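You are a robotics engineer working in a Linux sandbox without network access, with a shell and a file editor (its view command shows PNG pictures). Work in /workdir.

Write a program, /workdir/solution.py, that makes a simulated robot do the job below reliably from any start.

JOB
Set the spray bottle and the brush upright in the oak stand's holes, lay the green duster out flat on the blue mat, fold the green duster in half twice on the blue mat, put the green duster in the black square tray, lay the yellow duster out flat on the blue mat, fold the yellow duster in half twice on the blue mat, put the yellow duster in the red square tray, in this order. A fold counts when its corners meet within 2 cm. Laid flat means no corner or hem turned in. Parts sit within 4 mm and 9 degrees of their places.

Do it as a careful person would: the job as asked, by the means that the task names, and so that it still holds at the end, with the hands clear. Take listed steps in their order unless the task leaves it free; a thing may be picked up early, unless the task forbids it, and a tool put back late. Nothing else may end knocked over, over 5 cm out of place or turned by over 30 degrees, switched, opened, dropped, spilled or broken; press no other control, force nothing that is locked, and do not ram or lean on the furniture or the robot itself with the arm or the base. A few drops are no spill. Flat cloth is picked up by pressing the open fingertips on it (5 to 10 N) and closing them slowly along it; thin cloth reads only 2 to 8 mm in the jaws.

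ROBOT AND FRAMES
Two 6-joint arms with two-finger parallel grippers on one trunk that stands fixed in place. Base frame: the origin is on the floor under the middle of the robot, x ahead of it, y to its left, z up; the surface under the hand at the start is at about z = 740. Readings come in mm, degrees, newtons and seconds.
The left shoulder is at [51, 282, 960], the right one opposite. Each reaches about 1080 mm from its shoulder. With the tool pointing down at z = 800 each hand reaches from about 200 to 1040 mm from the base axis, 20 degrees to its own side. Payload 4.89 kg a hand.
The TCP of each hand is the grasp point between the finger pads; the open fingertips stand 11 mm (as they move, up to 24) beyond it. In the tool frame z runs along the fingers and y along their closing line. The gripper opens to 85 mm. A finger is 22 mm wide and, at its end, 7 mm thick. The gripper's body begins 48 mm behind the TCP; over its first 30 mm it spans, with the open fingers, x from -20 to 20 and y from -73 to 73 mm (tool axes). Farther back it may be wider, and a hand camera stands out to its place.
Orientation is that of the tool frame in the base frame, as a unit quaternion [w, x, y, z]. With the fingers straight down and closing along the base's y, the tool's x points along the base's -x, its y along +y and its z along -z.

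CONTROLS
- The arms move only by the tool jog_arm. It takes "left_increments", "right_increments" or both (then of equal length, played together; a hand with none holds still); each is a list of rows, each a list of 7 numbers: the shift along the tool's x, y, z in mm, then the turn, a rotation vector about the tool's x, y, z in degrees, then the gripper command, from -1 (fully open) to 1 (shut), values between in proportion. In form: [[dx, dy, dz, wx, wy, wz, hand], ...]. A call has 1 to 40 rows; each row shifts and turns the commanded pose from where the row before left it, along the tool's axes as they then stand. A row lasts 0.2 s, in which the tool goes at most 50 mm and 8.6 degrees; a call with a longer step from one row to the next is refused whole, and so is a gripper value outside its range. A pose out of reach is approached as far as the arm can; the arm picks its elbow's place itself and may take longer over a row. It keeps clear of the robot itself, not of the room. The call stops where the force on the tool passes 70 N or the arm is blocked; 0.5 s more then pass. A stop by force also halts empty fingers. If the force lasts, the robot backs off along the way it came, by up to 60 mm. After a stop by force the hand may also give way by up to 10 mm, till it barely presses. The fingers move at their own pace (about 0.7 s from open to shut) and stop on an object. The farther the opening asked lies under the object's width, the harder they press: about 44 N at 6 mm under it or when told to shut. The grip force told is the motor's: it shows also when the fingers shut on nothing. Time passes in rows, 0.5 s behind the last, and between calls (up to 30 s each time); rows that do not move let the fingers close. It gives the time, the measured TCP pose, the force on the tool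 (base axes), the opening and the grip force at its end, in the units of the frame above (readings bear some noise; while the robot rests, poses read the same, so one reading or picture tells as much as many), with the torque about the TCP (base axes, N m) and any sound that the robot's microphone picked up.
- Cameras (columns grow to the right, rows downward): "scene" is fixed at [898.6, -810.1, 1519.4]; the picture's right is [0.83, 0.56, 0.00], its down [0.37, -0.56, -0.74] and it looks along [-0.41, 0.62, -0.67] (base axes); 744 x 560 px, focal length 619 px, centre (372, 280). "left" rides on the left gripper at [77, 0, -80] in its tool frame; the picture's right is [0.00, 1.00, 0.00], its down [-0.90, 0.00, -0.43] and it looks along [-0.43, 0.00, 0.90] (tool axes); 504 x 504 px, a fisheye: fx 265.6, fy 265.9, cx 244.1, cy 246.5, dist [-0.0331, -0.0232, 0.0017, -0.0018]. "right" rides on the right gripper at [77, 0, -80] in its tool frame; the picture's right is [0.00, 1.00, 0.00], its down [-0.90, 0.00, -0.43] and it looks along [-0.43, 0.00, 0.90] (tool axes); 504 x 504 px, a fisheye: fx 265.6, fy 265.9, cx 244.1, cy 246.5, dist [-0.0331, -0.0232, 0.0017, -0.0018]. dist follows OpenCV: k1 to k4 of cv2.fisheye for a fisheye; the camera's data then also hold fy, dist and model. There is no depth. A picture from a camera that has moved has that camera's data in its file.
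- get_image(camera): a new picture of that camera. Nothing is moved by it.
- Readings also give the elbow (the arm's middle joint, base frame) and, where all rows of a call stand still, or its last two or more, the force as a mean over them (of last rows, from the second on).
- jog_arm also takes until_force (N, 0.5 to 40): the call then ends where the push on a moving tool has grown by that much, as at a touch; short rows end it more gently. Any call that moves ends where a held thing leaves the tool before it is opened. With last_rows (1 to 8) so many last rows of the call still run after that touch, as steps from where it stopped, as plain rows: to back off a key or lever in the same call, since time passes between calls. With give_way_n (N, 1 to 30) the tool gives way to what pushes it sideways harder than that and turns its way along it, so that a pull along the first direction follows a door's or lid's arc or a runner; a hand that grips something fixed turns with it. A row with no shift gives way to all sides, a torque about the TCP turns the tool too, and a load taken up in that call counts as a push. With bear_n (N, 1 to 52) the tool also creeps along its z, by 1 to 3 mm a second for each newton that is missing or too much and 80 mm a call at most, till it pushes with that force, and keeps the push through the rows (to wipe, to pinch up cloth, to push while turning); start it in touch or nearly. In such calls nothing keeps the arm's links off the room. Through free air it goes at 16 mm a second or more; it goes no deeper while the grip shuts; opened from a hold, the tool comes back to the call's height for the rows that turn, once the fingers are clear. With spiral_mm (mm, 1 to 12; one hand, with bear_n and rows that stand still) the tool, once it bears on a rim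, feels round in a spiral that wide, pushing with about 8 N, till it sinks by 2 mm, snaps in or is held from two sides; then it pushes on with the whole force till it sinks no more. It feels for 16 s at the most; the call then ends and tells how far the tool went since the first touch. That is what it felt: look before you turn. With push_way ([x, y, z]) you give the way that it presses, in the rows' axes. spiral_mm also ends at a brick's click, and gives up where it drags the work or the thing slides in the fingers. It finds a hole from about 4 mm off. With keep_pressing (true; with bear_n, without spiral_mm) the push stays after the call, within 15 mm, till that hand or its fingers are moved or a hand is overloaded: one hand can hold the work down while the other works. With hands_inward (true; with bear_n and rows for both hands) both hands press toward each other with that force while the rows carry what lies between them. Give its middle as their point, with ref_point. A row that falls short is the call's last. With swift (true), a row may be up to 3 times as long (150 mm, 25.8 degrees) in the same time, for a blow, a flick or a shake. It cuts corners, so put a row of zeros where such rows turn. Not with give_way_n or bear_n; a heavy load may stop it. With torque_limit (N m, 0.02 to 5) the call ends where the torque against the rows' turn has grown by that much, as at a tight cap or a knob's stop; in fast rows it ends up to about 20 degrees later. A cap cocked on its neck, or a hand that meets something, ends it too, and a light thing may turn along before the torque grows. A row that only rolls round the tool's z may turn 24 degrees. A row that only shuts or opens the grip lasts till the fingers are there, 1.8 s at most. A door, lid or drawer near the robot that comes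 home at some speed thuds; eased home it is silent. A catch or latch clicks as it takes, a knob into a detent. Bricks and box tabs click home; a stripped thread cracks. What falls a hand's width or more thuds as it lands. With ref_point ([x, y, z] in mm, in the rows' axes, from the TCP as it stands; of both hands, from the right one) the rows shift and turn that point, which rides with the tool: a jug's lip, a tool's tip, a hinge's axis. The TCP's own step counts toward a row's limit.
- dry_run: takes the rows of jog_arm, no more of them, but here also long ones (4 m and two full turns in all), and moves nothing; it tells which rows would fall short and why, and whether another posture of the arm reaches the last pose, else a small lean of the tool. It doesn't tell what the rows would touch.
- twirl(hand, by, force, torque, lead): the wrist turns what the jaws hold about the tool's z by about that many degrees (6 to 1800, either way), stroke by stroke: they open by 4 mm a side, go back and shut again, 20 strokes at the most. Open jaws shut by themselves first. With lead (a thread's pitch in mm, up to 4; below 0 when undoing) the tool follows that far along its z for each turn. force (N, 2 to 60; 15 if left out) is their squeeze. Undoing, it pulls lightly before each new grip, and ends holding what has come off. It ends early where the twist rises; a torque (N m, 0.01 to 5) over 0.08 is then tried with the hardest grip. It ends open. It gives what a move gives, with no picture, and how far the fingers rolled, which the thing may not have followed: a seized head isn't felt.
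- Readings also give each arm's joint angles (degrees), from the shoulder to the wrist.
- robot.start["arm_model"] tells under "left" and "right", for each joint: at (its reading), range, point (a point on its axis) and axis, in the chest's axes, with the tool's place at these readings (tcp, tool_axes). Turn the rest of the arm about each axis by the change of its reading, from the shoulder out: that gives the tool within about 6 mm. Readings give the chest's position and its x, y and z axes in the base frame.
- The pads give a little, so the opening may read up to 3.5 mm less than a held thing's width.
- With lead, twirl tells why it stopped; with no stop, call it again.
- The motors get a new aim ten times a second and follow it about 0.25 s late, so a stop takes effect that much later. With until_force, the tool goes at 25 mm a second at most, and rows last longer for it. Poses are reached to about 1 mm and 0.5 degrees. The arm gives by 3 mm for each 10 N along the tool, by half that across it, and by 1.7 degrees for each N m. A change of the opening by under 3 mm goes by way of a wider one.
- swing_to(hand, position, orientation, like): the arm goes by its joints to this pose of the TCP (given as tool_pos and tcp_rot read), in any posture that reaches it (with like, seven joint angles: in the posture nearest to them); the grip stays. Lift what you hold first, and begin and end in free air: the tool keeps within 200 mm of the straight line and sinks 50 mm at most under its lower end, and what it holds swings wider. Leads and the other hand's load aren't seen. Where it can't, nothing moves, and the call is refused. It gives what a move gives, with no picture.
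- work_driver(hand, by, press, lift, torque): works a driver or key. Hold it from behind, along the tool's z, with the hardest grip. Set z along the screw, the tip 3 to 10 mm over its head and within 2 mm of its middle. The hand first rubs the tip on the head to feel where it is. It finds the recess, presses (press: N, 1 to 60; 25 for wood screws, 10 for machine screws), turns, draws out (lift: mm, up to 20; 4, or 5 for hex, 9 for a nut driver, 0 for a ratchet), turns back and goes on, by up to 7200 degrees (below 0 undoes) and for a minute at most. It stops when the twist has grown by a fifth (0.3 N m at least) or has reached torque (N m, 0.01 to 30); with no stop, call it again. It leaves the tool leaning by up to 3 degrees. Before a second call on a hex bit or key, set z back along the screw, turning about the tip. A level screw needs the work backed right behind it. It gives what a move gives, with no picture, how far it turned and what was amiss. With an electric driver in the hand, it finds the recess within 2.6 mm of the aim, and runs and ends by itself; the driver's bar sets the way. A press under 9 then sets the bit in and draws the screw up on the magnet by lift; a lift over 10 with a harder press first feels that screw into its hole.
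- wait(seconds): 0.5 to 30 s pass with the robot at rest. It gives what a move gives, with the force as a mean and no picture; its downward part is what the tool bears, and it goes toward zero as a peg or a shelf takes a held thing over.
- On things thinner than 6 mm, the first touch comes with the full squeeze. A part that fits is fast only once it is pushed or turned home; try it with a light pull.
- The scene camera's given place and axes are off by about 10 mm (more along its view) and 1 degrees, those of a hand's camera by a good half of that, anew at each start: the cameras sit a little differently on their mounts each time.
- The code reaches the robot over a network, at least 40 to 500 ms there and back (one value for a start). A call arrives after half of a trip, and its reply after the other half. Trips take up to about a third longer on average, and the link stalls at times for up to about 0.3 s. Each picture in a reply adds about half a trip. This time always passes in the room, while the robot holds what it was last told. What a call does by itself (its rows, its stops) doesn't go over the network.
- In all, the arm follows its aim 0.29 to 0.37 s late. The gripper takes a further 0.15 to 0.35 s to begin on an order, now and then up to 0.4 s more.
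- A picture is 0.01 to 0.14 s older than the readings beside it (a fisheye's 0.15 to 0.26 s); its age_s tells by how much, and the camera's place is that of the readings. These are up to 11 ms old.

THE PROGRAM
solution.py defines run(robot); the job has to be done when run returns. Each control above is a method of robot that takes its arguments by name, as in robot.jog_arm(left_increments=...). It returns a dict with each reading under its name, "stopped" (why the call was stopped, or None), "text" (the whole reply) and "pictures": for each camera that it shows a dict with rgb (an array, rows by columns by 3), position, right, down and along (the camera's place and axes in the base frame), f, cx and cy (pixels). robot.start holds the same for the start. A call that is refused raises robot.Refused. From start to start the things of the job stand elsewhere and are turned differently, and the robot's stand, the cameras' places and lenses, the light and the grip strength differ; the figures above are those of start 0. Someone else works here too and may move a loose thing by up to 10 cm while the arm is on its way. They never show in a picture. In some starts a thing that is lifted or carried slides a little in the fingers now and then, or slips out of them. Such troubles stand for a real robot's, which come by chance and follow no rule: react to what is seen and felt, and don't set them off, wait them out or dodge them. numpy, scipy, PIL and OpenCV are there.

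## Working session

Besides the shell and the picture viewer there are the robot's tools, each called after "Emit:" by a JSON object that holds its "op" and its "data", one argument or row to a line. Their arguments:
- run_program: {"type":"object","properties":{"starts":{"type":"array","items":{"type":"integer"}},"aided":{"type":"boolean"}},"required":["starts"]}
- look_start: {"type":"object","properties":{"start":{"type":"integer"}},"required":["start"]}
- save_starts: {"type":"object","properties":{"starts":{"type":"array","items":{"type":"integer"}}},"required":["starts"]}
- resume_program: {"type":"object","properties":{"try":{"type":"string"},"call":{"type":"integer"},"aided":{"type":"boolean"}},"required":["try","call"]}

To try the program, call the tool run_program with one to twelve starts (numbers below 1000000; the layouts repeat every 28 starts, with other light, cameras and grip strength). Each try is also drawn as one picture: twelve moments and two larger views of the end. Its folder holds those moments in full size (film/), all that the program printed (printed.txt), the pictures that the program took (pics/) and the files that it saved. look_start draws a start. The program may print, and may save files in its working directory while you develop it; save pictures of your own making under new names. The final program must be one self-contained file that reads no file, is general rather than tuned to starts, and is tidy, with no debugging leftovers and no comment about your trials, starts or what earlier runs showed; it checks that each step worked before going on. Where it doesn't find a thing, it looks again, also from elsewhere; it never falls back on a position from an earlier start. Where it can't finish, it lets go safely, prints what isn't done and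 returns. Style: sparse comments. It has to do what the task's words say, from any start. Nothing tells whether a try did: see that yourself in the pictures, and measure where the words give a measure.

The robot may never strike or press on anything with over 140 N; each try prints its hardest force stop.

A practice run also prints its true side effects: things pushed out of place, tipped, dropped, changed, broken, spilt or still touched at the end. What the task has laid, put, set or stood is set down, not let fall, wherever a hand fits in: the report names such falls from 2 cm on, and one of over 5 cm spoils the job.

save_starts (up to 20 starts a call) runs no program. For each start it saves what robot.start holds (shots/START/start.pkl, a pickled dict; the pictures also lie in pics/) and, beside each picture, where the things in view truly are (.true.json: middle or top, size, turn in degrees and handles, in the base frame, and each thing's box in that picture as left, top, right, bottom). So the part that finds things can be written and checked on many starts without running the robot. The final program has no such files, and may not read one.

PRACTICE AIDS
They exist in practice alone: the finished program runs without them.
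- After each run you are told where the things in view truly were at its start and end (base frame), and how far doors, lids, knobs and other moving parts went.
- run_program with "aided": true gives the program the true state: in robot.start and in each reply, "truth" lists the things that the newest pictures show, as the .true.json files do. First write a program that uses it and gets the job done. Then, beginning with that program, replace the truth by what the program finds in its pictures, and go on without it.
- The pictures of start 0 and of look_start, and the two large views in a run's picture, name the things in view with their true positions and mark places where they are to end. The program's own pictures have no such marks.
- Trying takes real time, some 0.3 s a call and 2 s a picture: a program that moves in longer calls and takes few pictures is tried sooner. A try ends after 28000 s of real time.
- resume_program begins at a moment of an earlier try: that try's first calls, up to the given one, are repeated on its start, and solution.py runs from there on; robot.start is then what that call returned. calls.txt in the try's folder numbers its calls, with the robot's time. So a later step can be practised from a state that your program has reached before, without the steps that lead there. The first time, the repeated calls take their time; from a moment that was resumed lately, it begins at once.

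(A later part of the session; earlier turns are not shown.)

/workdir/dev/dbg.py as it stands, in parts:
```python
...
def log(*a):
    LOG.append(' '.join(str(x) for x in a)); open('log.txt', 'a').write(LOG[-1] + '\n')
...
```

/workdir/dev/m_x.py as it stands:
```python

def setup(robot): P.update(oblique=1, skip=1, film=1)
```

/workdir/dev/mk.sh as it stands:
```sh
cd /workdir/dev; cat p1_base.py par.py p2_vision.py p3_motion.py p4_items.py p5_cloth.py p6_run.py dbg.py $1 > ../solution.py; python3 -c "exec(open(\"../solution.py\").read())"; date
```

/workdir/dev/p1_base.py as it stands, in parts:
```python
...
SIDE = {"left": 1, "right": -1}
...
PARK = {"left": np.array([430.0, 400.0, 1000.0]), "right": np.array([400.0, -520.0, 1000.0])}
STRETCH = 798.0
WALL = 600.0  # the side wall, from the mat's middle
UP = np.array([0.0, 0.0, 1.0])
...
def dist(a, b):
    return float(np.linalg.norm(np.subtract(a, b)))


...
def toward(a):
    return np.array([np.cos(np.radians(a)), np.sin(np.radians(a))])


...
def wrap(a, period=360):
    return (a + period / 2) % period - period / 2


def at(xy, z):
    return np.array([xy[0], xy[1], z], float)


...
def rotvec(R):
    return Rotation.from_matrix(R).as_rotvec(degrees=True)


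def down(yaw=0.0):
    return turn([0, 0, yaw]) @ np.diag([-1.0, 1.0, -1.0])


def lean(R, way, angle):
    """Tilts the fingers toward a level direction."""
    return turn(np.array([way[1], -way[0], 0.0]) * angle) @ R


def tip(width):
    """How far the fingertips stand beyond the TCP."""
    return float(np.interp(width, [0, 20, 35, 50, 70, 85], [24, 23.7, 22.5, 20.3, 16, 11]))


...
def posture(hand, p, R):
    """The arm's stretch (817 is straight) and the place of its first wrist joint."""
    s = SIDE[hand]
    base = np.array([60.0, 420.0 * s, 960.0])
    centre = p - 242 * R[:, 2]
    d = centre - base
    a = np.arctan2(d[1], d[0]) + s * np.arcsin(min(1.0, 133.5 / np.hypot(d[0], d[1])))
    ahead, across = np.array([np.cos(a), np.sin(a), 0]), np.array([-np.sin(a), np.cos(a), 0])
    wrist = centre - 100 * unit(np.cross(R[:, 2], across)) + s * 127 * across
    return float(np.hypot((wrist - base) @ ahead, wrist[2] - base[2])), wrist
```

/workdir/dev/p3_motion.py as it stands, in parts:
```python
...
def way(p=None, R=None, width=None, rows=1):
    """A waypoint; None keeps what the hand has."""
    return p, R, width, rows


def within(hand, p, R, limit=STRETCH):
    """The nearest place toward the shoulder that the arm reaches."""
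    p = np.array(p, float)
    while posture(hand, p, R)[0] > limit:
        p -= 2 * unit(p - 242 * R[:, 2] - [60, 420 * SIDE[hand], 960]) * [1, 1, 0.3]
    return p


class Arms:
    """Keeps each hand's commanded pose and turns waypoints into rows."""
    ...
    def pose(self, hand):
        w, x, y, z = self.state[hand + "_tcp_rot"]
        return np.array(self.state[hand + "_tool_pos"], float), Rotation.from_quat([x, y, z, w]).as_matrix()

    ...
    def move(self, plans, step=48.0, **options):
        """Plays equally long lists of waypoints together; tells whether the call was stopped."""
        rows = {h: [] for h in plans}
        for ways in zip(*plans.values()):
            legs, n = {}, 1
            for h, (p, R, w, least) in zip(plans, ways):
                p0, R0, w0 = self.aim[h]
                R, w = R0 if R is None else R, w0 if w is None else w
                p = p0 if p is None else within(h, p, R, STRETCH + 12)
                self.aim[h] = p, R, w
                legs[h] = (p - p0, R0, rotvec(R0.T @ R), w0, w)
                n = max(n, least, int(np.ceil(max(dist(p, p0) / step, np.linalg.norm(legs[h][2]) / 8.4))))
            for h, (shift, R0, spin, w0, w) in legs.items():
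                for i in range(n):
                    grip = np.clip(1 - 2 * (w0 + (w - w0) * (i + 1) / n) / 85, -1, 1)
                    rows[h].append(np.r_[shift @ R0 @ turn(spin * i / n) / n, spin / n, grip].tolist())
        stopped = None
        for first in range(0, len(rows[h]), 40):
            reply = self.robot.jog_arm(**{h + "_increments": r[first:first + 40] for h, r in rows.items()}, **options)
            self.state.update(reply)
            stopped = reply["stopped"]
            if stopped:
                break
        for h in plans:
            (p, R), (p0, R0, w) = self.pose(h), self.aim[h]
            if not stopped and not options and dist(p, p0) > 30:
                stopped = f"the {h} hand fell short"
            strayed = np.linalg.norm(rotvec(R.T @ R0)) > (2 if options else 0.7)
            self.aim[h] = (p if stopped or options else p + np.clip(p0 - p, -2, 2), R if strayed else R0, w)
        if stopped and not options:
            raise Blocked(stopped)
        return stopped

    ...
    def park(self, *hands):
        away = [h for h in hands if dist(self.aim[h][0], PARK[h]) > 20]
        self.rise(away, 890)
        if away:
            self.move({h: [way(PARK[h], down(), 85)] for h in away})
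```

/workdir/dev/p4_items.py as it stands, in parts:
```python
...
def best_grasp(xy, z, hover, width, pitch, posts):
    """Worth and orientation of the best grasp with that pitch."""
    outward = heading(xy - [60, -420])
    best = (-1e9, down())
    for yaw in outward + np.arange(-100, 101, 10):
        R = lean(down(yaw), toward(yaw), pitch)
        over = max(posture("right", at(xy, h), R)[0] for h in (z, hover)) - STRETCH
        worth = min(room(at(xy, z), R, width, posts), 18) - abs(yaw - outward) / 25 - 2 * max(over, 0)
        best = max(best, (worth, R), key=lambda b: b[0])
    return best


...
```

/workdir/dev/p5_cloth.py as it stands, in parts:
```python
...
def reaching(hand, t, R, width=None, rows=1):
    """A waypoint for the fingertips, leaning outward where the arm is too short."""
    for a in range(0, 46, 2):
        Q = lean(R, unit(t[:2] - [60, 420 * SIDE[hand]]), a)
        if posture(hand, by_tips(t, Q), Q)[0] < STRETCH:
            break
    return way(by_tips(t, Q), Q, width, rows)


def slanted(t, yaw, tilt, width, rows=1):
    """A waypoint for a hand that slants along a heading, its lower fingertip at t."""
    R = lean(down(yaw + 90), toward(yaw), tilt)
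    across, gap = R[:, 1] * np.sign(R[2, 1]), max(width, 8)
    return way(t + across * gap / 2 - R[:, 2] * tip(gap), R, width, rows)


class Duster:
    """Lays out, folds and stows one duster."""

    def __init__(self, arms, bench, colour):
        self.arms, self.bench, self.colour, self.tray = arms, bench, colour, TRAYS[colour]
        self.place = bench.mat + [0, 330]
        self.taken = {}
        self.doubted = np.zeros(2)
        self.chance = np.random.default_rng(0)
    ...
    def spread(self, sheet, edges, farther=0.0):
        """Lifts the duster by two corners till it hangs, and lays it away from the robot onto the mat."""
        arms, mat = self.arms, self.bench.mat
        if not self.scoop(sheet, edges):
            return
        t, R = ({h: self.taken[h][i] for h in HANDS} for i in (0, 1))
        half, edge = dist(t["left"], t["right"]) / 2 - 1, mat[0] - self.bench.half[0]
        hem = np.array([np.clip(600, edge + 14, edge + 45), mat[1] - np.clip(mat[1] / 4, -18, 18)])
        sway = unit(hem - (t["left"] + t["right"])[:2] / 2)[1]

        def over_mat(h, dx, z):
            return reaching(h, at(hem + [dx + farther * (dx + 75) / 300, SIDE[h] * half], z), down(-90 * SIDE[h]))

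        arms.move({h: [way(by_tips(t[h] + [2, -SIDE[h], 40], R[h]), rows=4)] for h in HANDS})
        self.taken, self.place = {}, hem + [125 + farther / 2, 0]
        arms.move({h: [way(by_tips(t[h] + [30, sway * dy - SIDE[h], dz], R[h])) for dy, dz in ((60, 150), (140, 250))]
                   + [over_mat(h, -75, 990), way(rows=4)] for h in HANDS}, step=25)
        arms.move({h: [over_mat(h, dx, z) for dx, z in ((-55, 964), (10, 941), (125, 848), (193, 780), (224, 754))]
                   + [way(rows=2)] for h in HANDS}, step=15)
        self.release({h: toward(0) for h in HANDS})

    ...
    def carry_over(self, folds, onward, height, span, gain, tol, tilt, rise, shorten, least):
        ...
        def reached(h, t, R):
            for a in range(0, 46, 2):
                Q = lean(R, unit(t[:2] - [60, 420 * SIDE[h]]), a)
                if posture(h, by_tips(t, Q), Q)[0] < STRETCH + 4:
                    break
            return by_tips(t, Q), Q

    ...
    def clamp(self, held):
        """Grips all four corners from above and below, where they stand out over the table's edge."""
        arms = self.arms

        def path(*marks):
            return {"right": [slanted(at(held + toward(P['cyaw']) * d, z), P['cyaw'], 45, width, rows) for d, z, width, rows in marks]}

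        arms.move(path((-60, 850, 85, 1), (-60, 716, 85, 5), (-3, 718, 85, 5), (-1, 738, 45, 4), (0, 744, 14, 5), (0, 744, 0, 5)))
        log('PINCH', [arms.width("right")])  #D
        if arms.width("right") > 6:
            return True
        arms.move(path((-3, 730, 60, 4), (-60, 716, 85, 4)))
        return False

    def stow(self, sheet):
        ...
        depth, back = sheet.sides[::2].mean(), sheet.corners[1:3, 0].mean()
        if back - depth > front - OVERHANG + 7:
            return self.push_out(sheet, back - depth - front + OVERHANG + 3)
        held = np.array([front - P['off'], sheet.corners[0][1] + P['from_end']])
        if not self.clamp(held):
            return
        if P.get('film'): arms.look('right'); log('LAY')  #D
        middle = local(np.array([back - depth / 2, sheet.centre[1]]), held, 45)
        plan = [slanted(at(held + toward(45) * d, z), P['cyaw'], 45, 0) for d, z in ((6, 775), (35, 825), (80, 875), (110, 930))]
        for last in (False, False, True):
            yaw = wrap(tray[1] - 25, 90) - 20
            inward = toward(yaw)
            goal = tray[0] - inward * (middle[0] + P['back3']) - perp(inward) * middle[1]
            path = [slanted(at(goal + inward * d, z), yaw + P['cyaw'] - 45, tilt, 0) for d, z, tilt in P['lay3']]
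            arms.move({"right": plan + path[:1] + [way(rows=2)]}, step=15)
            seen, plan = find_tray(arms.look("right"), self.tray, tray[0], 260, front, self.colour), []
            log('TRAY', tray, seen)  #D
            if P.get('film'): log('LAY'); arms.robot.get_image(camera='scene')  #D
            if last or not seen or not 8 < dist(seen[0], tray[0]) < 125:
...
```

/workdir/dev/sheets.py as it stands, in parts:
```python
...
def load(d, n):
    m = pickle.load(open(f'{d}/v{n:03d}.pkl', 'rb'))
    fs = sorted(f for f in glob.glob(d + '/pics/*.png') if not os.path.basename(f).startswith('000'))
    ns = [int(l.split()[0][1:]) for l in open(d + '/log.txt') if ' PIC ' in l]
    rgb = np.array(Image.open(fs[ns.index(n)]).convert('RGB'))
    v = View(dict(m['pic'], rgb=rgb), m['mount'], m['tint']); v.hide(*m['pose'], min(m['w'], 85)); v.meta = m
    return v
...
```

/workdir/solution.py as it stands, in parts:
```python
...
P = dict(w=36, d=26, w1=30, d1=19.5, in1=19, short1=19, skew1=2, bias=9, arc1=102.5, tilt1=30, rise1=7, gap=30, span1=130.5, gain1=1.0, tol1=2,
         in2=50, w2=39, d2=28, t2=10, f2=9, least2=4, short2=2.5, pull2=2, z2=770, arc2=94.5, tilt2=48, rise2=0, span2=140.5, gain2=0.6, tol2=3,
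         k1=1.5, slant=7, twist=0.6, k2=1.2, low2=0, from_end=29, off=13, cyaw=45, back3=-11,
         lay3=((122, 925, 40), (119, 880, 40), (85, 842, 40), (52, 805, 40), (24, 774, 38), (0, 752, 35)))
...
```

View /workdir/v/m.png

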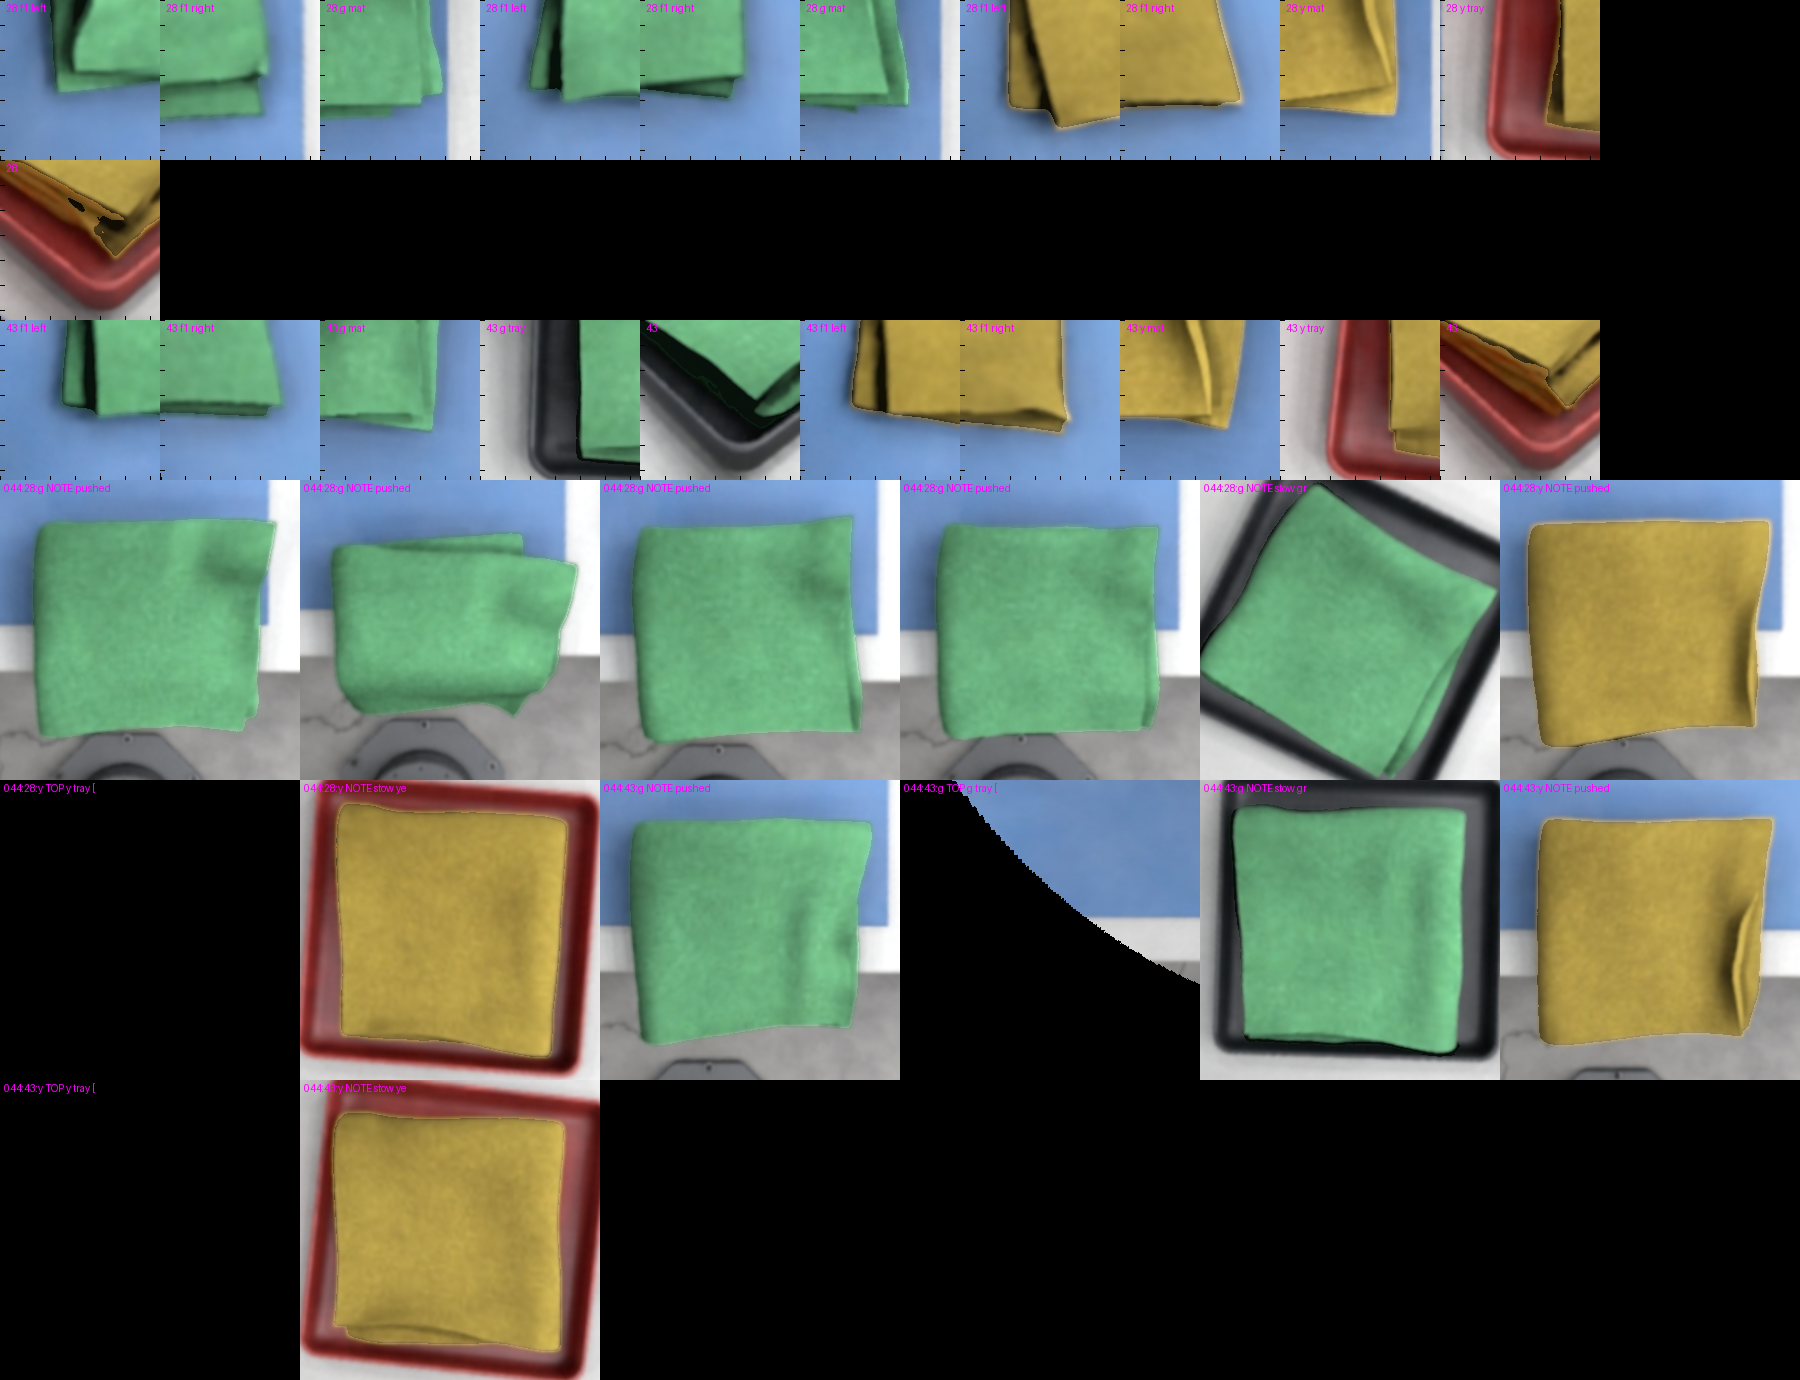

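```bash
cd /workdir/runs/044_start28; grep -nE "clamp|stow:|BLOCKED|FRONT|NOTE pushed|TRAY" log.txt | grep -v PIC | cut -c1-190 | head -50; grep -E "clamp|FRONT" ../044_start43/log.txt | cut -c1-160; ls; tail -3 calls.txt | cut -c1-300
```

```text
17:FRONT [395.1 396.1 396.1 396.1 396.1 396.1 396.1] [ 426.6 -123.7]
144:#117 t=213.8 push_out:1219<stow:1246<finish:1296  | r [719.1, -48.3, 828.9] F[0.4, 0.1, -0.5] w80.7  
146:#119 t=215.2 push_out:1222<stow:1246<finish:1296  | r [718.3, -47.4, 785.3] F[0.6, -0.2, 0.3] w80.7  
147:#120 t=217.1 push_out:1223<stow:1246<finish:1296 {'until_force': 5} | r [718.8, -48.3, 760.5] F[0.4, 0.5, -0.8] w80.7  
148:#121 t=224.2 push_out:1224<stow:1246<finish:1296  | r [503.6, -48.0, 762.0] F[-0.7, -1.2, -0.6] w80.7  
152:NOTE pushed green c [[360, -102], [483, -121], [480, 16], [357, 17]] sides [123.9 136.5 123.  119. ] size [129. 143.] area 16540 dent 3.6 blunt 27 shear -12 None
153:#125 t=232.2 clamp:1234<stow:1248<finish:1296  | r [355.1, -100.2, 774.6] F[0.2, -0.6, 0.4] w85.3  
154:#126 t=234.2 clamp:1234<stow:1248<finish:1296  | r [355.1, -100.2, 774.6] F[0.6, 0.3, 0.1] w0.1  
156:#127 t=236.4 clamp:1238<stow:1248<finish:1296  | r [361.2, -94.3, 757.7] F[0.5, 0.6, 0.0] w85.4  
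160:NOTE pushed green c [[371, -101], [449, -124], [458, 18], [365, 8]] sides [ 80.7 141.8  93.5 108.4] size [107. 146.] area 12971 dent 1.9 blunt 45 shear -6 None
282:#227 t=447.1 push_out:1219<stow:1246<finish:1296  | r [624.3, -37.0, 828.8] F[0.1, -0.2, 0.2] w80.4  
284:#229 t=448.5 push_out:1222<stow:1246<finish:1296  | r [625.8, -35.3, 784.5] F[0.2, 0.8, -0.3] w80.4  
285:#230 t=450.4 push_out:1223<stow:1246<finish:1296 {'until_force': 5} | r [625.2, -36.7, 758.7] F[0.4, 0.1, 0.3] w80.4  
286:#231 t=455.0 push_out:1224<stow:1246<finish:1296  | r [506.8, -37.1, 762.8] F[-0.1, -0.2, -0.1] w80.4  
290:NOTE pushed green c [[365, -106], [492, -101], [484, 22], [362, 20]] sides [127.1 123.3 122.5 125.5] size [127.9 133. ] area 15997 dent 2.8 blunt 25 shear -2 None
291:#235 t=463.1 clamp:1234<stow:1248<finish:1296  | r [356.7, -105.1, 778.9] F[0.2, -0.4, 0.1] w85.1  
292:#236 t=464.8 clamp:1234<stow:1248<finish:1296  | r [356.7, -105.1, 778.9] F[0.1, -0.3, -0.4] w1.1  
294:#237 t=467.1 clamp:1238<stow:1248<finish:1296  | r [360.0, -99.2, 757.0] F[0.0, -0.2, -0.9] w85.2  
298:NOTE pushed green c [[366, -100], [484, -103], [484, 21], [361, 21]] sides [118.  123.5 123.  120.6] size [127.2 131.7] area 15627 dent 1.1 blunt 25 shear -3 None
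299:#241 t=482.8 clamp:1234<stow:1248<finish:1296  | r [375.0, -80.2, 768.3] F[0.1, 0.9, 1.2] w13.9  
300:#242 t=483.6 clamp:1234<stow:1248<finish:1296  | r [375.0, -80.1, 768.0] F[1.3, 0.4, 2.5] w13.9  
304:#244 t=491.8 stow:1258<finish:1296  | r [579.4, -243.5, 947.9] F[0.7, 0.5, 0.1] w13.0  
306:TRAY (array([ 513. , -273.5]), np.float64(-25.990947265078262)) (array([ 513.2, -274.6]), np.float64(-25.622484413602777))
309:#247 t=493.9 stow:1266<finish:1296  | r [574.1, -245.2, 903.5] F[0.2, 0.0, 0.1] w13.0  
312:#249 t=495.7 stow:1266<finish:1296  | r [541.3, -256.9, 864.3] F[-0.6, -0.1, -0.9] w13.0  
315:#251 t=497.5 stow:1266<finish:1296  | r [511.1, -267.7, 828.1] F[0.0, -0.5, -1.5] w13.0  
318:#253 t=499.1 stow:1266<finish:1296  | r [486.0, -276.4, 797.5] F[-0.3, 0.3, -0.3] w13.0  
321:#255 t=500.7 stow:1266<finish:1296  | r [463.2, -284.4, 776.7] F[2.4, 0.7, 3.4] w13.0  
324:#257 t=502.0 stow:1267<finish:1296  | r [463.0, -284.4, 776.6] F[1.1, 0.3, 5.1] w13.0  
325:#258 t=504.9 stow:1269<finish:1296  | r [448.7, -290.3, 821.5] F[-0.5, 0.7, -0.8] w35.1  
326:BLOCKED the right hand fell short
508:#404 t=783.2 push_out:1219<stow:1246<finish:1296  | r [626.7, -35.9, 827.5] F[0.1, -0.6, -0.5] w80.1  
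510:#406 t=784.8 push_out:1222<stow:1246<finish:1296  | r [626.8, -34.9, 785.1] F[0.3, 0.9, 0.3] w80.1  
511:#407 t=786.7 push_out:1223<stow:1246<finish:1296 {'until_force': 5} | r [625.7, -36.4, 758.4] F[0.9, 0.1, 0.3] w80.1  
512:#408 t=791.4 push_out:1224<stow:1246<finish:1296  | r [506.8, -37.2, 763.4] F[-0.3, -0.7, -0.4] w80.1  
516:NOTE pushed yellow c [[366, -100], [487, -108], [484, 30], [356, 24]] sides [121.3 138.  128.1 124.4] size [133. 142.] area 16841 dent 3.3 blunt 21 shear -7 None
517:#412 t=804.6 clamp:1234<stow:1248<finish:1296  | r [371.8, -82.3, 766.0] F[0.1, -0.3, 4.1] w12.0  
518:#413 t=805.5 clamp:1234<stow:1248<finish:1296  | r [370.8, -82.9, 766.2] F[-1.6, 0.9, 4.4] w12.0  
522:#415 t=814.4 stow:1258<finish:1296  | r [710.6, -213.9, 946.5] F[-0.8, 0.8, 0.2] w10.8  
523:#416 t=817.0 stow:1258<finish:1296  | r [801.9, -287.6, 946.0] F[-0.3, -0.1, -0.8] w10.8  
525:TRAY (array([ 757. , -237.4]), np.float64(-4.685182506046829)) (array([ 755.8, -238.1]), np.float64(-4.494921164720438))
528:#419 t=819.1 stow:1266<finish:1296  | r [800.5, -285.5, 900.9] F[0.3, 0.2, -0.8] w10.8  
531:#421 t=820.9 stow:1266<finish:1296  | r [778.6, -259.8, 863.4] F[-0.3, -0.2, 0.1] w10.8  
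534:#423 t=822.7 stow:1266<finish:1296  | r [756.5, -233.9, 826.3] F[-0.3, 0.4, -0.3] w10.8  
537:#425 t=824.4 stow:1266<finish:1296  | r [739.4, -213.5, 795.5] F[-0.1, -0.1, -0.3] w10.8  
540:#427 t=826.0 stow:1266<finish:1296  | r [724.0, -197.0, 776.2] F[1.3, -2.7, 3.5] w11.1  
543:#429 t=827.1 stow:1267<finish:1296  | r [723.6, -196.5, 776.3] F[1.4, -0.5, 3.7] w11.1  
544:#430 t=830.8 stow:1269<finish:1296  | r [730.3, -202.8, 894.6] F[-0.3, 0.2, -0.4] w85.2  
545:#431 t=833.3 look_from:522<above:1418<stow:1270<finish:1296  | r [776.3, -171.1, 819.0] F[0.1, -0.5, -0.3] w85.2  
548:#433 t=835.9 look_from:522<above:1423<stow:1270<finish:1296  | r [689.6, -158.5, 802.3] F[-0.2, 0.5, 0.1] w85.2  
FRONT [495.2 495.2 495.2 495.2 495.2 495.2 496.2] [ 525.7 -172.7]
#90 t=187.3 clamp:1234<stow:1248<finish:1296  | r [472.8, -121.9, 764.7] F[1.6, 1.2, 4.8] w11.3  
#91 t=188.3 clamp:1234<stow:1248<finish:1296  | r [472.0, -122.6, 764.4] F[-0.4, 0.7, 4.2] w11.3  
#236 t=487.7 clamp:1234<stow:1248<finish:1296  | r [472.2, -95.0, 764.2] F[-0.2, 0.9, 3.6] w11.3  
#237 t=488.7 clamp:1234<stow:1248<finish:1296  | r [471.7, -96.2, 764.3] F[-0.9, 1.0, 3.0] w11.3  
calls.txt
err.txt
film
film.png
log.txt
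pics
printed.txt
solution.py
v003.pkl
v005.pkl
v007.pkl
v009.pkl
v012.pkl
v014.pkl
v016.pkl
v019.pkl
v021.pkl
v023.pkl
v024.pkl
v029.pkl
v031.pkl
v032.pkl
v047.pkl
v049.pkl
v051.pkl
v052.pkl
v064.pkl
v066.pkl
v068.pkl
v070.pkl
v072.pkl
v073.pkl
v082.pkl
v083.pkl
v086.pkl
v087.pkl
v089.pkl
v090.pkl
v094.pkl
v096.pkl
v105.pkl
v110.pkl
v112.pkl
v114.pkl
v116.pkl
v118.pkl
v124.pkl
v130.pkl
v134.pkl
v137.pkl
v151.pkl
v153.pkl
v154.pkl
v167.pkl
v169.pkl
v171.pkl
v172.pkl
v187.pkl
v189.pkl
v190.pkl
v196.pkl
v197.pkl
v199.pkl
v200.pkl
v204.pkl
v206.pkl
v212.pkl
v215.pkl
v220.pkl
v222.pkl
v224.pkl
v226.pkl
v228.pkl
v234.pkl
v240.pkl
v243.pkl
v245.pkl
v248.pkl
v250.pkl
v252.pkl
v254.pkl
v256.pkl
v264.pkl
v268.pkl
v270.pkl
v272.pkl
v273.pkl
v278.pkl
v280.pkl
v281.pkl
v296.pkl
v298.pkl
v299.pkl
v312.pkl
v314.pkl
v315.pkl
v330.pkl
v332.pkl
v333.pkl
v342.pkl
v343.pkl
v346.pkl
v347.pkl
v353.pkl
v355.pkl
v357.pkl
v359.pkl
v361.pkl
v362.pkl
v371.pkl
v372.pkl
v374.pkl
v375.pkl
v379.pkl
v381.pkl
v390.pkl
v395.pkl
v397.pkl
v399.pkl
v401.pkl
v403.pkl
v405.pkl
v411.pkl
v414.pkl
v417.pkl
v420.pkl
v422.pkl
v424.pkl
v426.pkl
v428.pkl
v432.pkl
v434.pkl
v437.pkl
437 839.6 s get_image
438 840.8 s jog_arm
439 843.7 s jog_arm
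```

```bash
cd /workdir/dev; grep -n "dry_run" *.py | head -5; python3 - <<'E'
import glob,json,collections
c=collections.Counter(); tr=[]
for f in sorted(glob.glob('/workdir/shots/*/pics/*scene.true.json'))+sorted(glob.glob('/workdir/shots/*/*scene*.true.json')):
    t=json.load(open(f)); t=t['things'] if isinstance(t,dict) else t
    d={x['name']:x for x in t}
    g=lambda n:[round(v) for v in (d[n].get('top') or d[n].get('centre'))[:2]]+[round(d[n].get('yaw',0))] if n in d else None
    print(f.split('/')[3], g('blue mat'), g('duster tray black'), g('duster tray red'), g('oak stand'))
E
cat > m_dry.py <<'E'

def run(robot):
    arms = Arms(robot); arms.park("right"); arms.park("left")
    out = open('out.txt', 'w')
    def dry(ways):
        p0, R0, _ = arms.aim["right"]; rows = []
        for p, R, w, _ in ways:
            rows.append(np.r_[(p - p0) @ R0, rotvec(R0.T @ R), 1 - 2 * w / 85].tolist()); p0, R0 = p, R
        return robot.dry_run(right_increments=rows)["text"]
    for y in (-150, -110, -70, -30):
        for yaw in (45, 35):
            for back in (-60, -40):
                held = np.array([383, y])
                t = dry([slanted(at(held + toward(yaw) * d, z), yaw, 45, w) for d, z, w in ((back, 850, 85), (back, 716, 85), (-3, 718, 85), (0, 744, 14), (35, 825, 0), (110, 930, 0))])
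                print(y, yaw, back, t.replace('\n', ' / '), file=out)
    out.close()
E
sh mk.sh m_dry.py
```

```text
0 [635, 45, -90] [513, -275, -26] [757, -238, -95] [600, -470, 178]
1 [835, 95, -90] [724, -200, -100] [944, -188, -87] [843, -395, -157]
10 [785, 45, -90] [654, -237, -93] [863, -284, -78] [687, -433, -69]
11 [685, 45, -90] [586, -242, -92] [781, -253, -86] [729, -476, 117]
12 [735, 45, -90] [616, -261, -87] [870, -240, -78] [897, -408, 159]
13 [835, -5, -90] [726, -300, -95] [955, -321, -77] [979, -520, 66]
14 [635, 45, -90] [540, -229, -90] [760, -260, -103] [619, -449, 133]
15 [735, -5, -90] [617, -329, -92] [854, -306, -96] [844, -475, -24]
16 [685, 45, -90] [575, -248, -81] [803, -265, -83] [777, -433, -39]
17 [685, 45, -90] [573, -245, -81] [780, -235, -90] [716, -435, 93]
18 [635, -5, -90] [528, -282, -86] [723, -285, -91] [787, -473, -63]
19 [635, -5, -90] [540, -290, -91] [812, -287, -70] [754, -482, -30]
2 [685, -5, -90] [553, -294, -85] [792, -311, -116] [738, -509, -30]
20 [685, 45, -90] [558, -240, -91] [782, -231, -93] [899, -409, 41]
21 [635, -5, -90] [538, -316, -93] [729, -289, -90] [841, -477, -180]
22 [785, -5, -90] [666, -284, -87] [878, -289, -90] [839, -450, -40]
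23 [835, -5, -90] [723, -304, -84] [965, -291, -83] [743, -518, 179]
24 [685, 95, -90] [591, -188, -92] [799, -210, -78] [746, -419, 80]
25 [635, -5, -90] [512, -329, -87] [771, -291, -94] [715, -491, -164]
26 [685, -5, -90] [551, -283, -91] [805, -279, -91] [693, -479, 150]
27 [785, 95, -90] [671, -189, -87] [890, -180, -88] [846, -409, -70]
3 [785, 45, -90] [679, -232, -89] [915, -266, -104] [765, -453, 174]
4 [685, -5, -90] [591, -280, -91] [817, -304, -105] [584, -511, 58]
5 [685, -5, -90] [565, -316, -98] [780, -290, -92] [559, -497, 85]
6 [685, 45, -90] [573, -279, -89] [779, -281, -81] [776, -469, 163]
7 [785, 45, -90] [692, -232, -88] [913, -264, -79] [687, -396, 169]
8 [685, 45, -90] [561, -276, -94] [778, -283, -74] [759, -470, -37]
9 [785, 45, -90] [671, -231, -92] [885, -261, -85] [811, -435, 173]
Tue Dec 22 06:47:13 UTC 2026
```

Emit:
{"op": "run_program", "data": {
  "starts": [28]
}}

```text
start 28: the program ran to its end; ended at 5 s after 18 calls; force stops 0; side effects: none; picture: runs/045_start28/film.png
truly, at the start (base frame, mm): oak stand middle [600.0, -470.0, 756.0], turned 178.0 degrees; spray bottle middle [474.0, -480.0, 790.0], turned -56.0 degrees; dusting brush middle [416.0, -438.0, 780.0], turned -108.0 degrees; green duster middle [512.0, 360.0, 751.0]; blue mat top [635.0, 45.0, 742.0], turned -90.0 degrees; duster tray black top [513.0, -275.0, 744.0], turned -26.0 degrees; yellow duster middle [791.0, 385.0, 753.0]; duster tray red top [757.0, -238.0, 744.0], turned -95.0 degrees; square tray middle [513.0, -275.0, 750.0], turned -26.0 degrees; square tray middle [757.0, -238.0, 750.0], turned -95.0 degrees
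truly, at the end (base frame, mm): oak stand middle [600.0, -470.0, 756.0], turned 178.0 degrees; spray bottle middle [474.0, -480.0, 790.0], turned -56.0 degrees; dusting brush middle [416.0, -438.0, 780.0], turned -108.0 degrees; green duster middle [512.0, 360.0, 751.0]; blue mat top [635.0, 45.0, 742.0], turned -90.0 degrees; duster tray black top [513.0, -275.0, 744.0], turned -26.0 degrees; yellow duster middle [791.0, 385.0, 753.0]; duster tray red top [757.0, -238.0, 744.0], turned -95.0 degrees; square tray middle [513.0, -275.0, 750.0], turned -26.0 degrees
```

```bash
cut -c1-420 /workdir/runs/045_start28/out.txt
```

```text
-150 45 -60 right hand would fall short: row 1, 2, 3, 4, 5, 6 (row 1: the arm would meet the robot's body; short by 153.0 mm and 58.0 degrees; another posture of the arm reaches the last pose)
-150 45 -40 right hand would fall short: row 1, 2, 3, 4, 5, 6 (row 1: the arm would meet the robot's body; short by 150.0 mm and 55.0 degrees; another posture of the arm reaches the last pose)
-150 35 -60 right hand would fall short: row 1, 2, 3, 4, 5, 6 (row 1: the arm would meet the robot's body; short by 153.0 mm and 54.0 degrees; another posture of the arm reaches the last pose)
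-150 35 -40 right hand would fall short: row 1, 2, 3, 4, 5, 6 (row 1: the arm would meet the robot's body; short by 144.0 mm and 49.0 degrees; another posture of the arm reaches the last pose)
-110 45 -60 right hand would fall short: row 1, 2, 3, 4, 5, 6 (row 1: the arm would meet the robot's body; short by 163.0 mm and 56.0 degrees; another posture of the arm reaches the last pose)
-110 45 -40 right hand would fall short: row 1, 2, 3, 4, 5, 6 (row 1: the arm would meet the robot's body; short by 150.0 mm and 50.0 degrees; another posture of the arm reaches the last pose)
-110 35 -60 right hand would fall short: row 1, 2, 3, 4, 5, 6 (row 1: the arm would meet the robot's body; short by 156.0 mm and 50.0 degrees; another posture of the arm reaches the last pose)
-110 35 -40 right hand would fall short: row 1, 2, 3, 4, 5 (row 1: the arm would meet the robot's body; short by 128.0 mm and 40.0 degrees; another posture of the arm reaches the last pose)
-70 45 -60 right hand would fall short: row 1, 2, 3, 4, 5 (row 1: the arm would meet the robot's body; short by 157.0 mm and 50.0 degrees; another posture of the arm reaches the last pose)
-70 45 -40 every row is in reach
-70 35 -60 right hand would fall short: row 1, 2, 3, 4, 5 (row 1: the arm would meet the robot's body; short by 111.0 mm and 32.0 degrees; another posture of the arm reaches the last pose)
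-70 35 -40 right hand would fall short: row 2, 3 (row 2: the arm would meet the robot's body; short by 7.0 mm and 0.0 degrees; another posture of the arm reaches the last pose)
-30 45 -60 right hand would fall short: row 2, 3 (row 2: the arm would meet the robot's body; short by 6.0 mm and 0.0 degrees; another posture of the arm reaches the last pose)
-30 45 -40 every row is in reach
-30 35 -60 right hand would fall short: row 2, 3 (row 2: the arm would meet the robot's body; short by 7.0 mm and 0.0 degrees; another posture of the arm reaches the last pose)
-30 35 -40 right hand would fall short: row 2 (row 2: the arm would meet the robot's body; short by 7.0 mm and 0.0 degrees; another posture of the arm reaches the last pose)
```

```bash
cd /workdir/dev; python3 - <<'E'
s=open('p5_cloth.py').read()
a=s.index('def slanted('); b=s.index('class Duster')
s=s[:a]+'''def slanted(t, yaw, tilt, width, rows=1):
    """A waypoint for the right hand slanting along a heading, its lower fingertip at t; the slant yields to the arm's limits."""
    options = []
    for change in sorted(range(-20, 13, 2), key=abs):
        R = lean(down(yaw + 90), toward(yaw), tilt + change)
        across, gap = R[:, 1] * np.sign(R[2, 1]), max(width, 8)
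        p = t + across * gap / 2 - R[:, 2] * tip(gap)
        stretch, wrist = posture("right", p, R)
        options.append((max(stretch - STRETCH, CRAMPED - dist(wrist[:2], BASE["right"][:2]), 0), way(p, R, width, rows)))
    return min(options, key=lambda o: o[0])[1]


'''+s[b:]
s=s.replace("[60, 420 * SIDE[hand]]","BASE[hand][:2]").replace("[60, 420 * SIDE[h]]","BASE[h][:2]")
s=s.replace("mat[1] - np.clip(mat[1] / 4, -18, 18)])","mat[1] + np.clip(max(680 - mat[0], 0) / 2 - mat[1] / 4, -18, 20)])")
s=s.replace("P['cyaw'], 45, width, rows) for d, z","P['cyaw'], 40, width, rows) for d, z")
s=s.replace("(-60, 850, 85, 1), (-60, 716, 85, 5)","(-54, 850, 85, 1), (-54, 716, 85, 5)").replace("(-60, 716, 85, 4)","(-54, 716, 85, 4)")
s=s.replace("z), P['cyaw'], 45, 0) for d, z in","z), P['cyaw'], 40, 0) for d, z in")
s=s.replace("yaw = wrap(tray[1] - 25, 90) - 20","yaw = tray[1] - 45")
open('p5_cloth.py','w').write(s)
s=open('p1_base.py').read()
s=s.replace("STRETCH = 798.0\n","""BASE = {"left": np.array([60.0, 420.0, 960.0]), "right": np.array([60.0, -420.0, 960.0])}
STRETCH, CRAMPED = 798.0, 165.0  # the wrist's greatest distance from the shoulder, its least from the arm's base
""").replace("""    s = SIDE[hand]
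    base = np.array([60.0, 420.0 * s, 960.0])
""","""    s, base = SIDE[hand], BASE[hand]
""")
open('p1_base.py','w').write(s)
s=open('p3_motion.py').read()
s=s.replace("- [60, 420 * SIDE[hand], 960])","- BASE[hand])")
s=s.replace("rows = {h: [] for h in plans}","rows, places = {h: [] for h in plans}, {h: [] for h in plans}")
s=s.replace("legs[h] = (p - p0, R0, rotvec(R0.T @ R), w0, w)","legs[h] = (p0, p - p0, R0, rotvec(R0.T @ R), w0, w)").replace("np.linalg.norm(legs[h][2])","np.linalg.norm(legs[h][3])").replace("for h, (shift, R0, spin, w0, w) in","for h, (p0, shift, R0, spin, w0, w) in")
s=s.replace("spin / n, grip].tolist())\n","spin / n, grip].tolist())\n                    places[h].append(p0 + shift * (i + 1) / n)\n")
s=s.replace("""            stopped = reply["stopped"]
            if stopped:
""","""            short = [h for h in plans if not options and dist(self.pose(h)[0], places[h][:first + 40][-1]) > 30]
            stopped = reply["stopped"] or (f"the {short[0]} hand fell short" if short else None)
            if stopped:
""").replace("""            if not stopped and not options and dist(p, p0) > 30:
                stopped = f"the {h} hand fell short"
""","")
open('p3_motion.py','w').write(s)
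s=open('p4_items.py').read()
s=s.replace("xy - [60, -420])",'xy - BASE["right"][:2])')
open('p4_items.py','w').write(s)
E
grep -n "420" p*.py | grep -v "^p1"; sed -i 's/, film=1//' m_x.py; sh mk.sh m_x.py
cat > t_sl.py <<'E'
exec(open('../solution.py').read())
for tr in ((513,-275,-26),(512,-329,3),(412,-329,3),(965,-291,7),(1065,-291,7),(955,-321,13),(944,-188,3),(915,-266,-14),(1015,-200,-26)):
    yaw=tr[2]-45; inw=toward(yaw); goal=np.array(tr[:2])-inw*(55-11); o=[]
    for d,z,t in P['lay3']+((-30,862,35),):
        p,R,_,_=slanted(at(goal+inw*d,z),yaw,t,0); st,w=posture('right',p,R); o.append(f"{np.degrees(np.arccos(-R[2,2])):.0f}/{st:.0f}")
    print(tr,o)
for y in (-70,-92,-115,-135):
    o=[]
    for d,z,w in ((-54,850,85),(-54,716,85),(-3,718,85),(0,744,0),(6,775,0)):
        p,R,_,_=slanted(at(np.array([383,y])+toward(45)*d,z),45,40,w); st,wr=posture('right',p,R); o.append(f"{np.degrees(np.arccos(-R[2,2])):.0f}/{st:.0f}/z{wr[2]:.0f}")
    print(y,o)
E
python3 t_sl.py
```

```text
p5_cloth.py:78:            sheet = find_sheet(arms.look_from(eye, lens, 0, pitch, 85), self.colour, [x, y], 420, z)
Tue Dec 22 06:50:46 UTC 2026
(513, -275, -26) ['40/398', '40/383', '40/381', '40/384', '38/389', '35/392', '35/426']
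(512, -329, 3) ['40/329', '40/313', '40/291', '40/275', '38/267', '35/262', '35/270']
(412, -329, 3) ['40/240', '40/220', '40/198', '40/185', '38/180', '35/178', '35/201']
(965, -291, 7) ['40/768', '40/761', '40/736', '40/715', '38/701', '35/692', '35/679']
(1065, -291, 7) ['52/847', '52/843', '52/821', '52/802', '40/796', '35/789', '35/774']
(955, -321, 13) ['40/748', '40/740', '40/712', '40/687', '38/671', '35/660', '35/643']
(944, -188, 3) ['40/779', '40/771', '40/752', '40/735', '38/726', '35/719', '35/713']
(915, -266, -14) ['40/749', '40/741', '40/728', '40/719', '38/714', '35/712', '35/715']
(1015, -200, -26) ['52/875', '52/870', '50/869', '36/868', '24/867', '17/867', '19/880']
-70 ['40/188/z1010', '40/199/z876', '40/252/z877', '40/212/z889', '40/210/z920']
-92 ['38/178/z1019', '38/185/z885', '40/234/z878', '40/193/z890', '40/191/z921']
-115 ['32/190/z1039', '32/181/z905', '40/216/z880', '38/178/z900', '40/172/z923']
-135 ['28/196/z1052', '28/178/z918', '40/201/z881', '34/171/z918', '36/166/z941']
```

```bash
cd /workdir/dev; python3 - <<'E'
import glob,re,json
import numpy as np
T={}
for f in glob.glob('/workdir/shots/*/pics/*scene.true.json')+glob.glob('/workdir/shots/*/*scene*.true.json'):
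    t=json.load(open(f)); t=t['things'] if isinstance(t,dict) else t
    T[int(f.split('/')[3])]=[x['top'][:2] for x in t if x['name'].startswith('duster tray')]
n=0
for f in sorted(glob.glob('/workdir/runs/*/log.txt')):
    s=int(f.split('start')[1].split('/')[0])%28
    for l in open(f):
        if l.startswith('TRAY'):
            ps=[np.array([float(x) for x in m.split(',')]) for m in re.findall(r'array\(\[(.*?)\]',l)]
            if not ps: continue
            n+=1
            d=[min(np.linalg.norm(p-t) for t in T[s]) for p in ps]
            if max(d)>8: print(f.split('/')[3],ps,np.round(d))
print(n)
E
```

```text
026_start10 [array([ 655.1, -235.6]), array([ 552.4, -231. ])] [  2. 102.]
026_start10 [array([ 552.4, -231. ]), array([ 453.1, -240.3])] [102. 201.]
026_start10 [array([ 453.1, -240.3]), array([ 443.1, -177.8])] [201. 219.]
032_start10 [array([ 654.6, -235.4]), array([ 460.9, -251.4])] [  2. 194.]
032_start10 [array([ 460.9, -251.4])] [194.]
032_start12 [array([ 615.9, -260.8]), array([ 413.5, -279.4])] [  0. 203.]
032_start12 [array([ 413.5, -279.4]), array([ 340.6, -287.9])] [203. 277.]
032_start12 [array([ 340.6, -287.9]), array([ 383.2, -149.6])] [277. 258.]
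242
```

Emit:
{"op": "run_program", "data": {
  "starts": [18,25,28,33,41,45]
}}

```text
start 18: the program ran to its end; ended at 443 s after 213 calls; force stops 0; side effects: none; picture: runs/046_start18/film.png
truly, at the start (base frame, mm): oak stand middle [787.0, -473.0, 756.0], turned -63.0 degrees; spray bottle middle [691.0, -479.0, 790.0], turned 17.0 degrees; dusting brush middle [613.0, -461.0, 780.0], turned 123.0 degrees; green duster middle [525.0, 322.0, 751.0]; blue mat top [635.0, -5.0, 742.0], turned -90.0 degrees; duster tray black top [528.0, -282.0, 744.0], turned -86.0 degrees; yellow duster middle [803.0, 366.0, 753.0]; duster tray red top [723.0, -285.0, 744.0], turned -91.0 degrees
truly, at the end (base frame, mm): oak stand middle [787.0, -473.0, 756.0], turned -63.0 degrees; spray bottle middle [691.0, -479.0, 790.0], turned 17.0 degrees; dusting brush middle [613.0, -461.0, 780.0], turned 123.0 degrees; green duster middle [527.0, -282.0, 757.0]; blue mat top [635.0, -5.0, 742.0], turned -90.0 degrees; duster tray black top [528.0, -282.0, 744.0], turned -86.0 degrees; yellow duster middle [725.0, -288.0, 757.0]; duster tray red top [723.0, -285.0, 744.0], turned -91.0 degrees; square tray middle [528.0, -282.0, 750.0], turned -86.0 degrees

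start 25: the program ran to its end; ended at 546 s after 228 calls; force stops 0; side effects: none; picture: runs/046_start25/film.png
truly, at the start (base frame, mm): oak stand middle [715.0, -491.0, 756.0], turned -164.0 degrees; spray bottle middle [582.0, -486.0, 790.0], turned -8.0 degrees; dusting brush middle [474.0, -509.0, 780.0], turned -72.0 degrees; green duster middle [522.0, 326.0, 751.0]; blue mat top [635.0, -5.0, 742.0], turned -90.0 degrees; duster tray black top [512.0, -329.0, 744.0], turned -87.0 degrees; yellow duster middle [815.0, 326.0, 753.0]; duster tray red top [771.0, -291.0, 744.0], turned -94.0 degrees; square tray middle [512.0, -329.0, 750.0], turned -87.0 degrees; square tray middle [771.0, -291.0, 750.0], turned -94.0 degrees
truly, at the end (base frame, mm): oak stand middle [715.0, -491.0, 756.0], turned -164.0 degrees; spray bottle middle [582.0, -486.0, 790.0], turned -8.0 degrees; dusting brush middle [474.0, -509.0, 780.0], turned -72.0 degrees; green duster middle [508.0, -321.0, 756.0]; blue mat top [635.0, -5.0, 742.0], turned -90.0 degrees; duster tray black top [512.0, -328.0, 744.0], turned -87.0 degrees; yellow duster middle [769.0, -285.0, 757.0]; duster tray red top [771.0, -291.0, 744.0], turned -94.0 degrees; square tray middle [512.0, -328.0, 750.0], turned -87.0 degrees

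start 28: the program ran to its end; ended at 443 s after 226 calls; force stops 0; side effects: none; picture: runs/046_start28/film.png
truly, at the start (base frame, mm): oak stand middle [600.0, -470.0, 756.0], turned 178.0 degrees; spray bottle middle [474.0, -480.0, 790.0], turned -56.0 degrees; dusting brush middle [416.0, -438.0, 780.0], turned -108.0 degrees; green duster middle [512.0, 360.0, 751.0]; blue mat top [635.0, 45.0, 742.0], turned -90.0 degrees; duster tray black top [513.0, -275.0, 744.0], turned -26.0 degrees; yellow duster middle [791.0, 385.0, 753.0]; duster tray red top [757.0, -238.0, 744.0], turned -95.0 degrees; square tray middle [513.0, -275.0, 750.0], turned -26.0 degrees; square tray middle [757.0, -238.0, 750.0], turned -95.0 degrees
truly, at the end (base frame, mm): oak stand middle [600.0, -470.0, 756.0], turned 178.0 degrees; spray bottle middle [474.0, -480.0, 790.0], turned -56.0 degrees; dusting brush middle [416.0, -438.0, 780.0], turned -108.0 degrees; green duster middle [518.0, -271.0, 758.0]; blue mat top [635.0, 45.0, 742.0], turned -90.0 degrees; duster tray black top [513.0, -275.0, 744.0], turned -26.0 degrees; yellow duster middle [759.0, -238.0, 757.0]; duster tray red top [757.0, -237.0, 744.0], turned -95.0 degrees; square tray middle [513.0, -275.0, 750.0], turned -26.0 degrees

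start 33: the program ran to its end; ended at 530 s after 241 calls; force stops 0; side effects: none; picture: runs/046_start33/film.png
truly, at the start (base frame, mm): oak stand middle [559.0, -497.0, 756.0], turned 85.0 degrees; spray bottle middle [799.0, -458.0, 790.0], turned 27.0 degrees; dusting brush middle [659.0, -470.0, 780.0], turned -172.0 degrees; green duster middle [558.0, 307.0, 751.0]; blue mat top [685.0, -5.0, 742.0], turned -90.0 degrees; duster tray black top [565.0, -316.0, 744.0], turned -98.0 degrees; yellow duster middle [822.0, 361.0, 753.0]; duster tray red top [780.0, -290.0, 744.0], turned -92.0 degrees
truly, at the end (base frame, mm): oak stand middle [559.0, -497.0, 756.0], turned 85.0 degrees; spray bottle middle [799.0, -458.0, 790.0], turned 27.0 degrees; dusting brush middle [659.0, -470.0, 780.0], turned -172.0 degrees; green duster middle [563.0, -310.0, 758.0]; blue mat top [685.0, -5.0, 742.0], turned -90.0 degrees; duster tray black top [565.0, -316.0, 744.0], turned -98.0 degrees; yellow duster middle [780.0, -287.0, 757.0]; duster tray red top [780.0, -290.0, 744.0], turned -92.0 degrees; square tray middle [565.0, -316.0, 750.0], turned -98.0 degrees

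start 41: the program ran to its end; ended at 423 s after 200 calls; force stops 0; side effects: none; picture: runs/046_start41/film.png
truly, at the start (base frame, mm): oak stand middle [979.0, -520.0, 756.0], turned 66.0 degrees; spray bottle middle [811.0, -515.0, 790.0], turned 94.0 degrees; dusting brush middle [734.0, -461.0, 780.0], turned -69.0 degrees; green duster middle [716.0, 314.0, 751.0]; blue mat top [835.0, -5.0, 742.0], turned -90.0 degrees; duster tray black top [726.0, -300.0, 744.0], turned -95.0 degrees; yellow duster middle [982.0, 350.0, 753.0]; duster tray red top [955.0, -321.0, 744.0], turned -77.0 degrees; square tray middle [726.0, -300.0, 750.0], turned -95.0 degrees
truly, at the end (base frame, mm): oak stand middle [979.0, -520.0, 756.0], turned 66.0 degrees; spray bottle middle [811.0, -515.0, 790.0], turned 94.0 degrees; dusting brush middle [734.0, -461.0, 780.0], turned -69.0 degrees; green duster middle [725.0, -303.0, 758.0]; blue mat top [835.0, -5.0, 742.0], turned -90.0 degrees; duster tray black top [726.0, -300.0, 744.0], turned -95.0 degrees; yellow duster middle [954.0, -318.0, 757.0]; duster tray red top [955.0, -321.0, 744.0], turned -77.0 degrees

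start 45: the program ran to its end; ended at 489 s after 207 calls; force stops 0; side effects: none; picture: runs/046_start45/film.png
truly, at the start (base frame, mm): oak stand middle [716.0, -435.0, 756.0], turned 93.0 degrees; spray bottle middle [530.0, -473.0, 790.0], turned -49.0 degrees; dusting brush middle [637.0, -410.0, 780.0], turned 148.0 degrees; green duster middle [569.0, 412.0, 751.0]; blue mat top [685.0, 45.0, 742.0], turned -90.0 degrees; duster tray black top [573.0, -245.0, 744.0], turned -81.0 degrees; yellow duster middle [836.0, 399.0, 753.0]; duster tray red top [780.0, -235.0, 744.0], turned -90.0 degrees; square tray middle [573.0, -245.0, 750.0], turned -81.0 degrees; square tray middle [780.0, -235.0, 750.0], turned -90.0 degrees
truly, at the end (base frame, mm): oak stand middle [716.0, -435.0, 756.0], turned 93.0 degrees; spray bottle middle [530.0, -473.0, 790.0], turned -49.0 degrees; dusting brush middle [637.0, -410.0, 780.0], turned 148.0 degrees; green duster middle [571.0, -237.0, 757.0]; blue mat top [685.0, 45.0, 742.0], turned -90.0 degrees; duster tray black top [573.0, -245.0, 744.0], turned -81.0 degrees; yellow duster middle [778.0, -235.0, 757.0]; duster tray red top [780.0, -235.0, 744.0], turned -90.0 degrees; square tray middle [573.0, -245.0, 750.0], turned -81.0 degrees
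```

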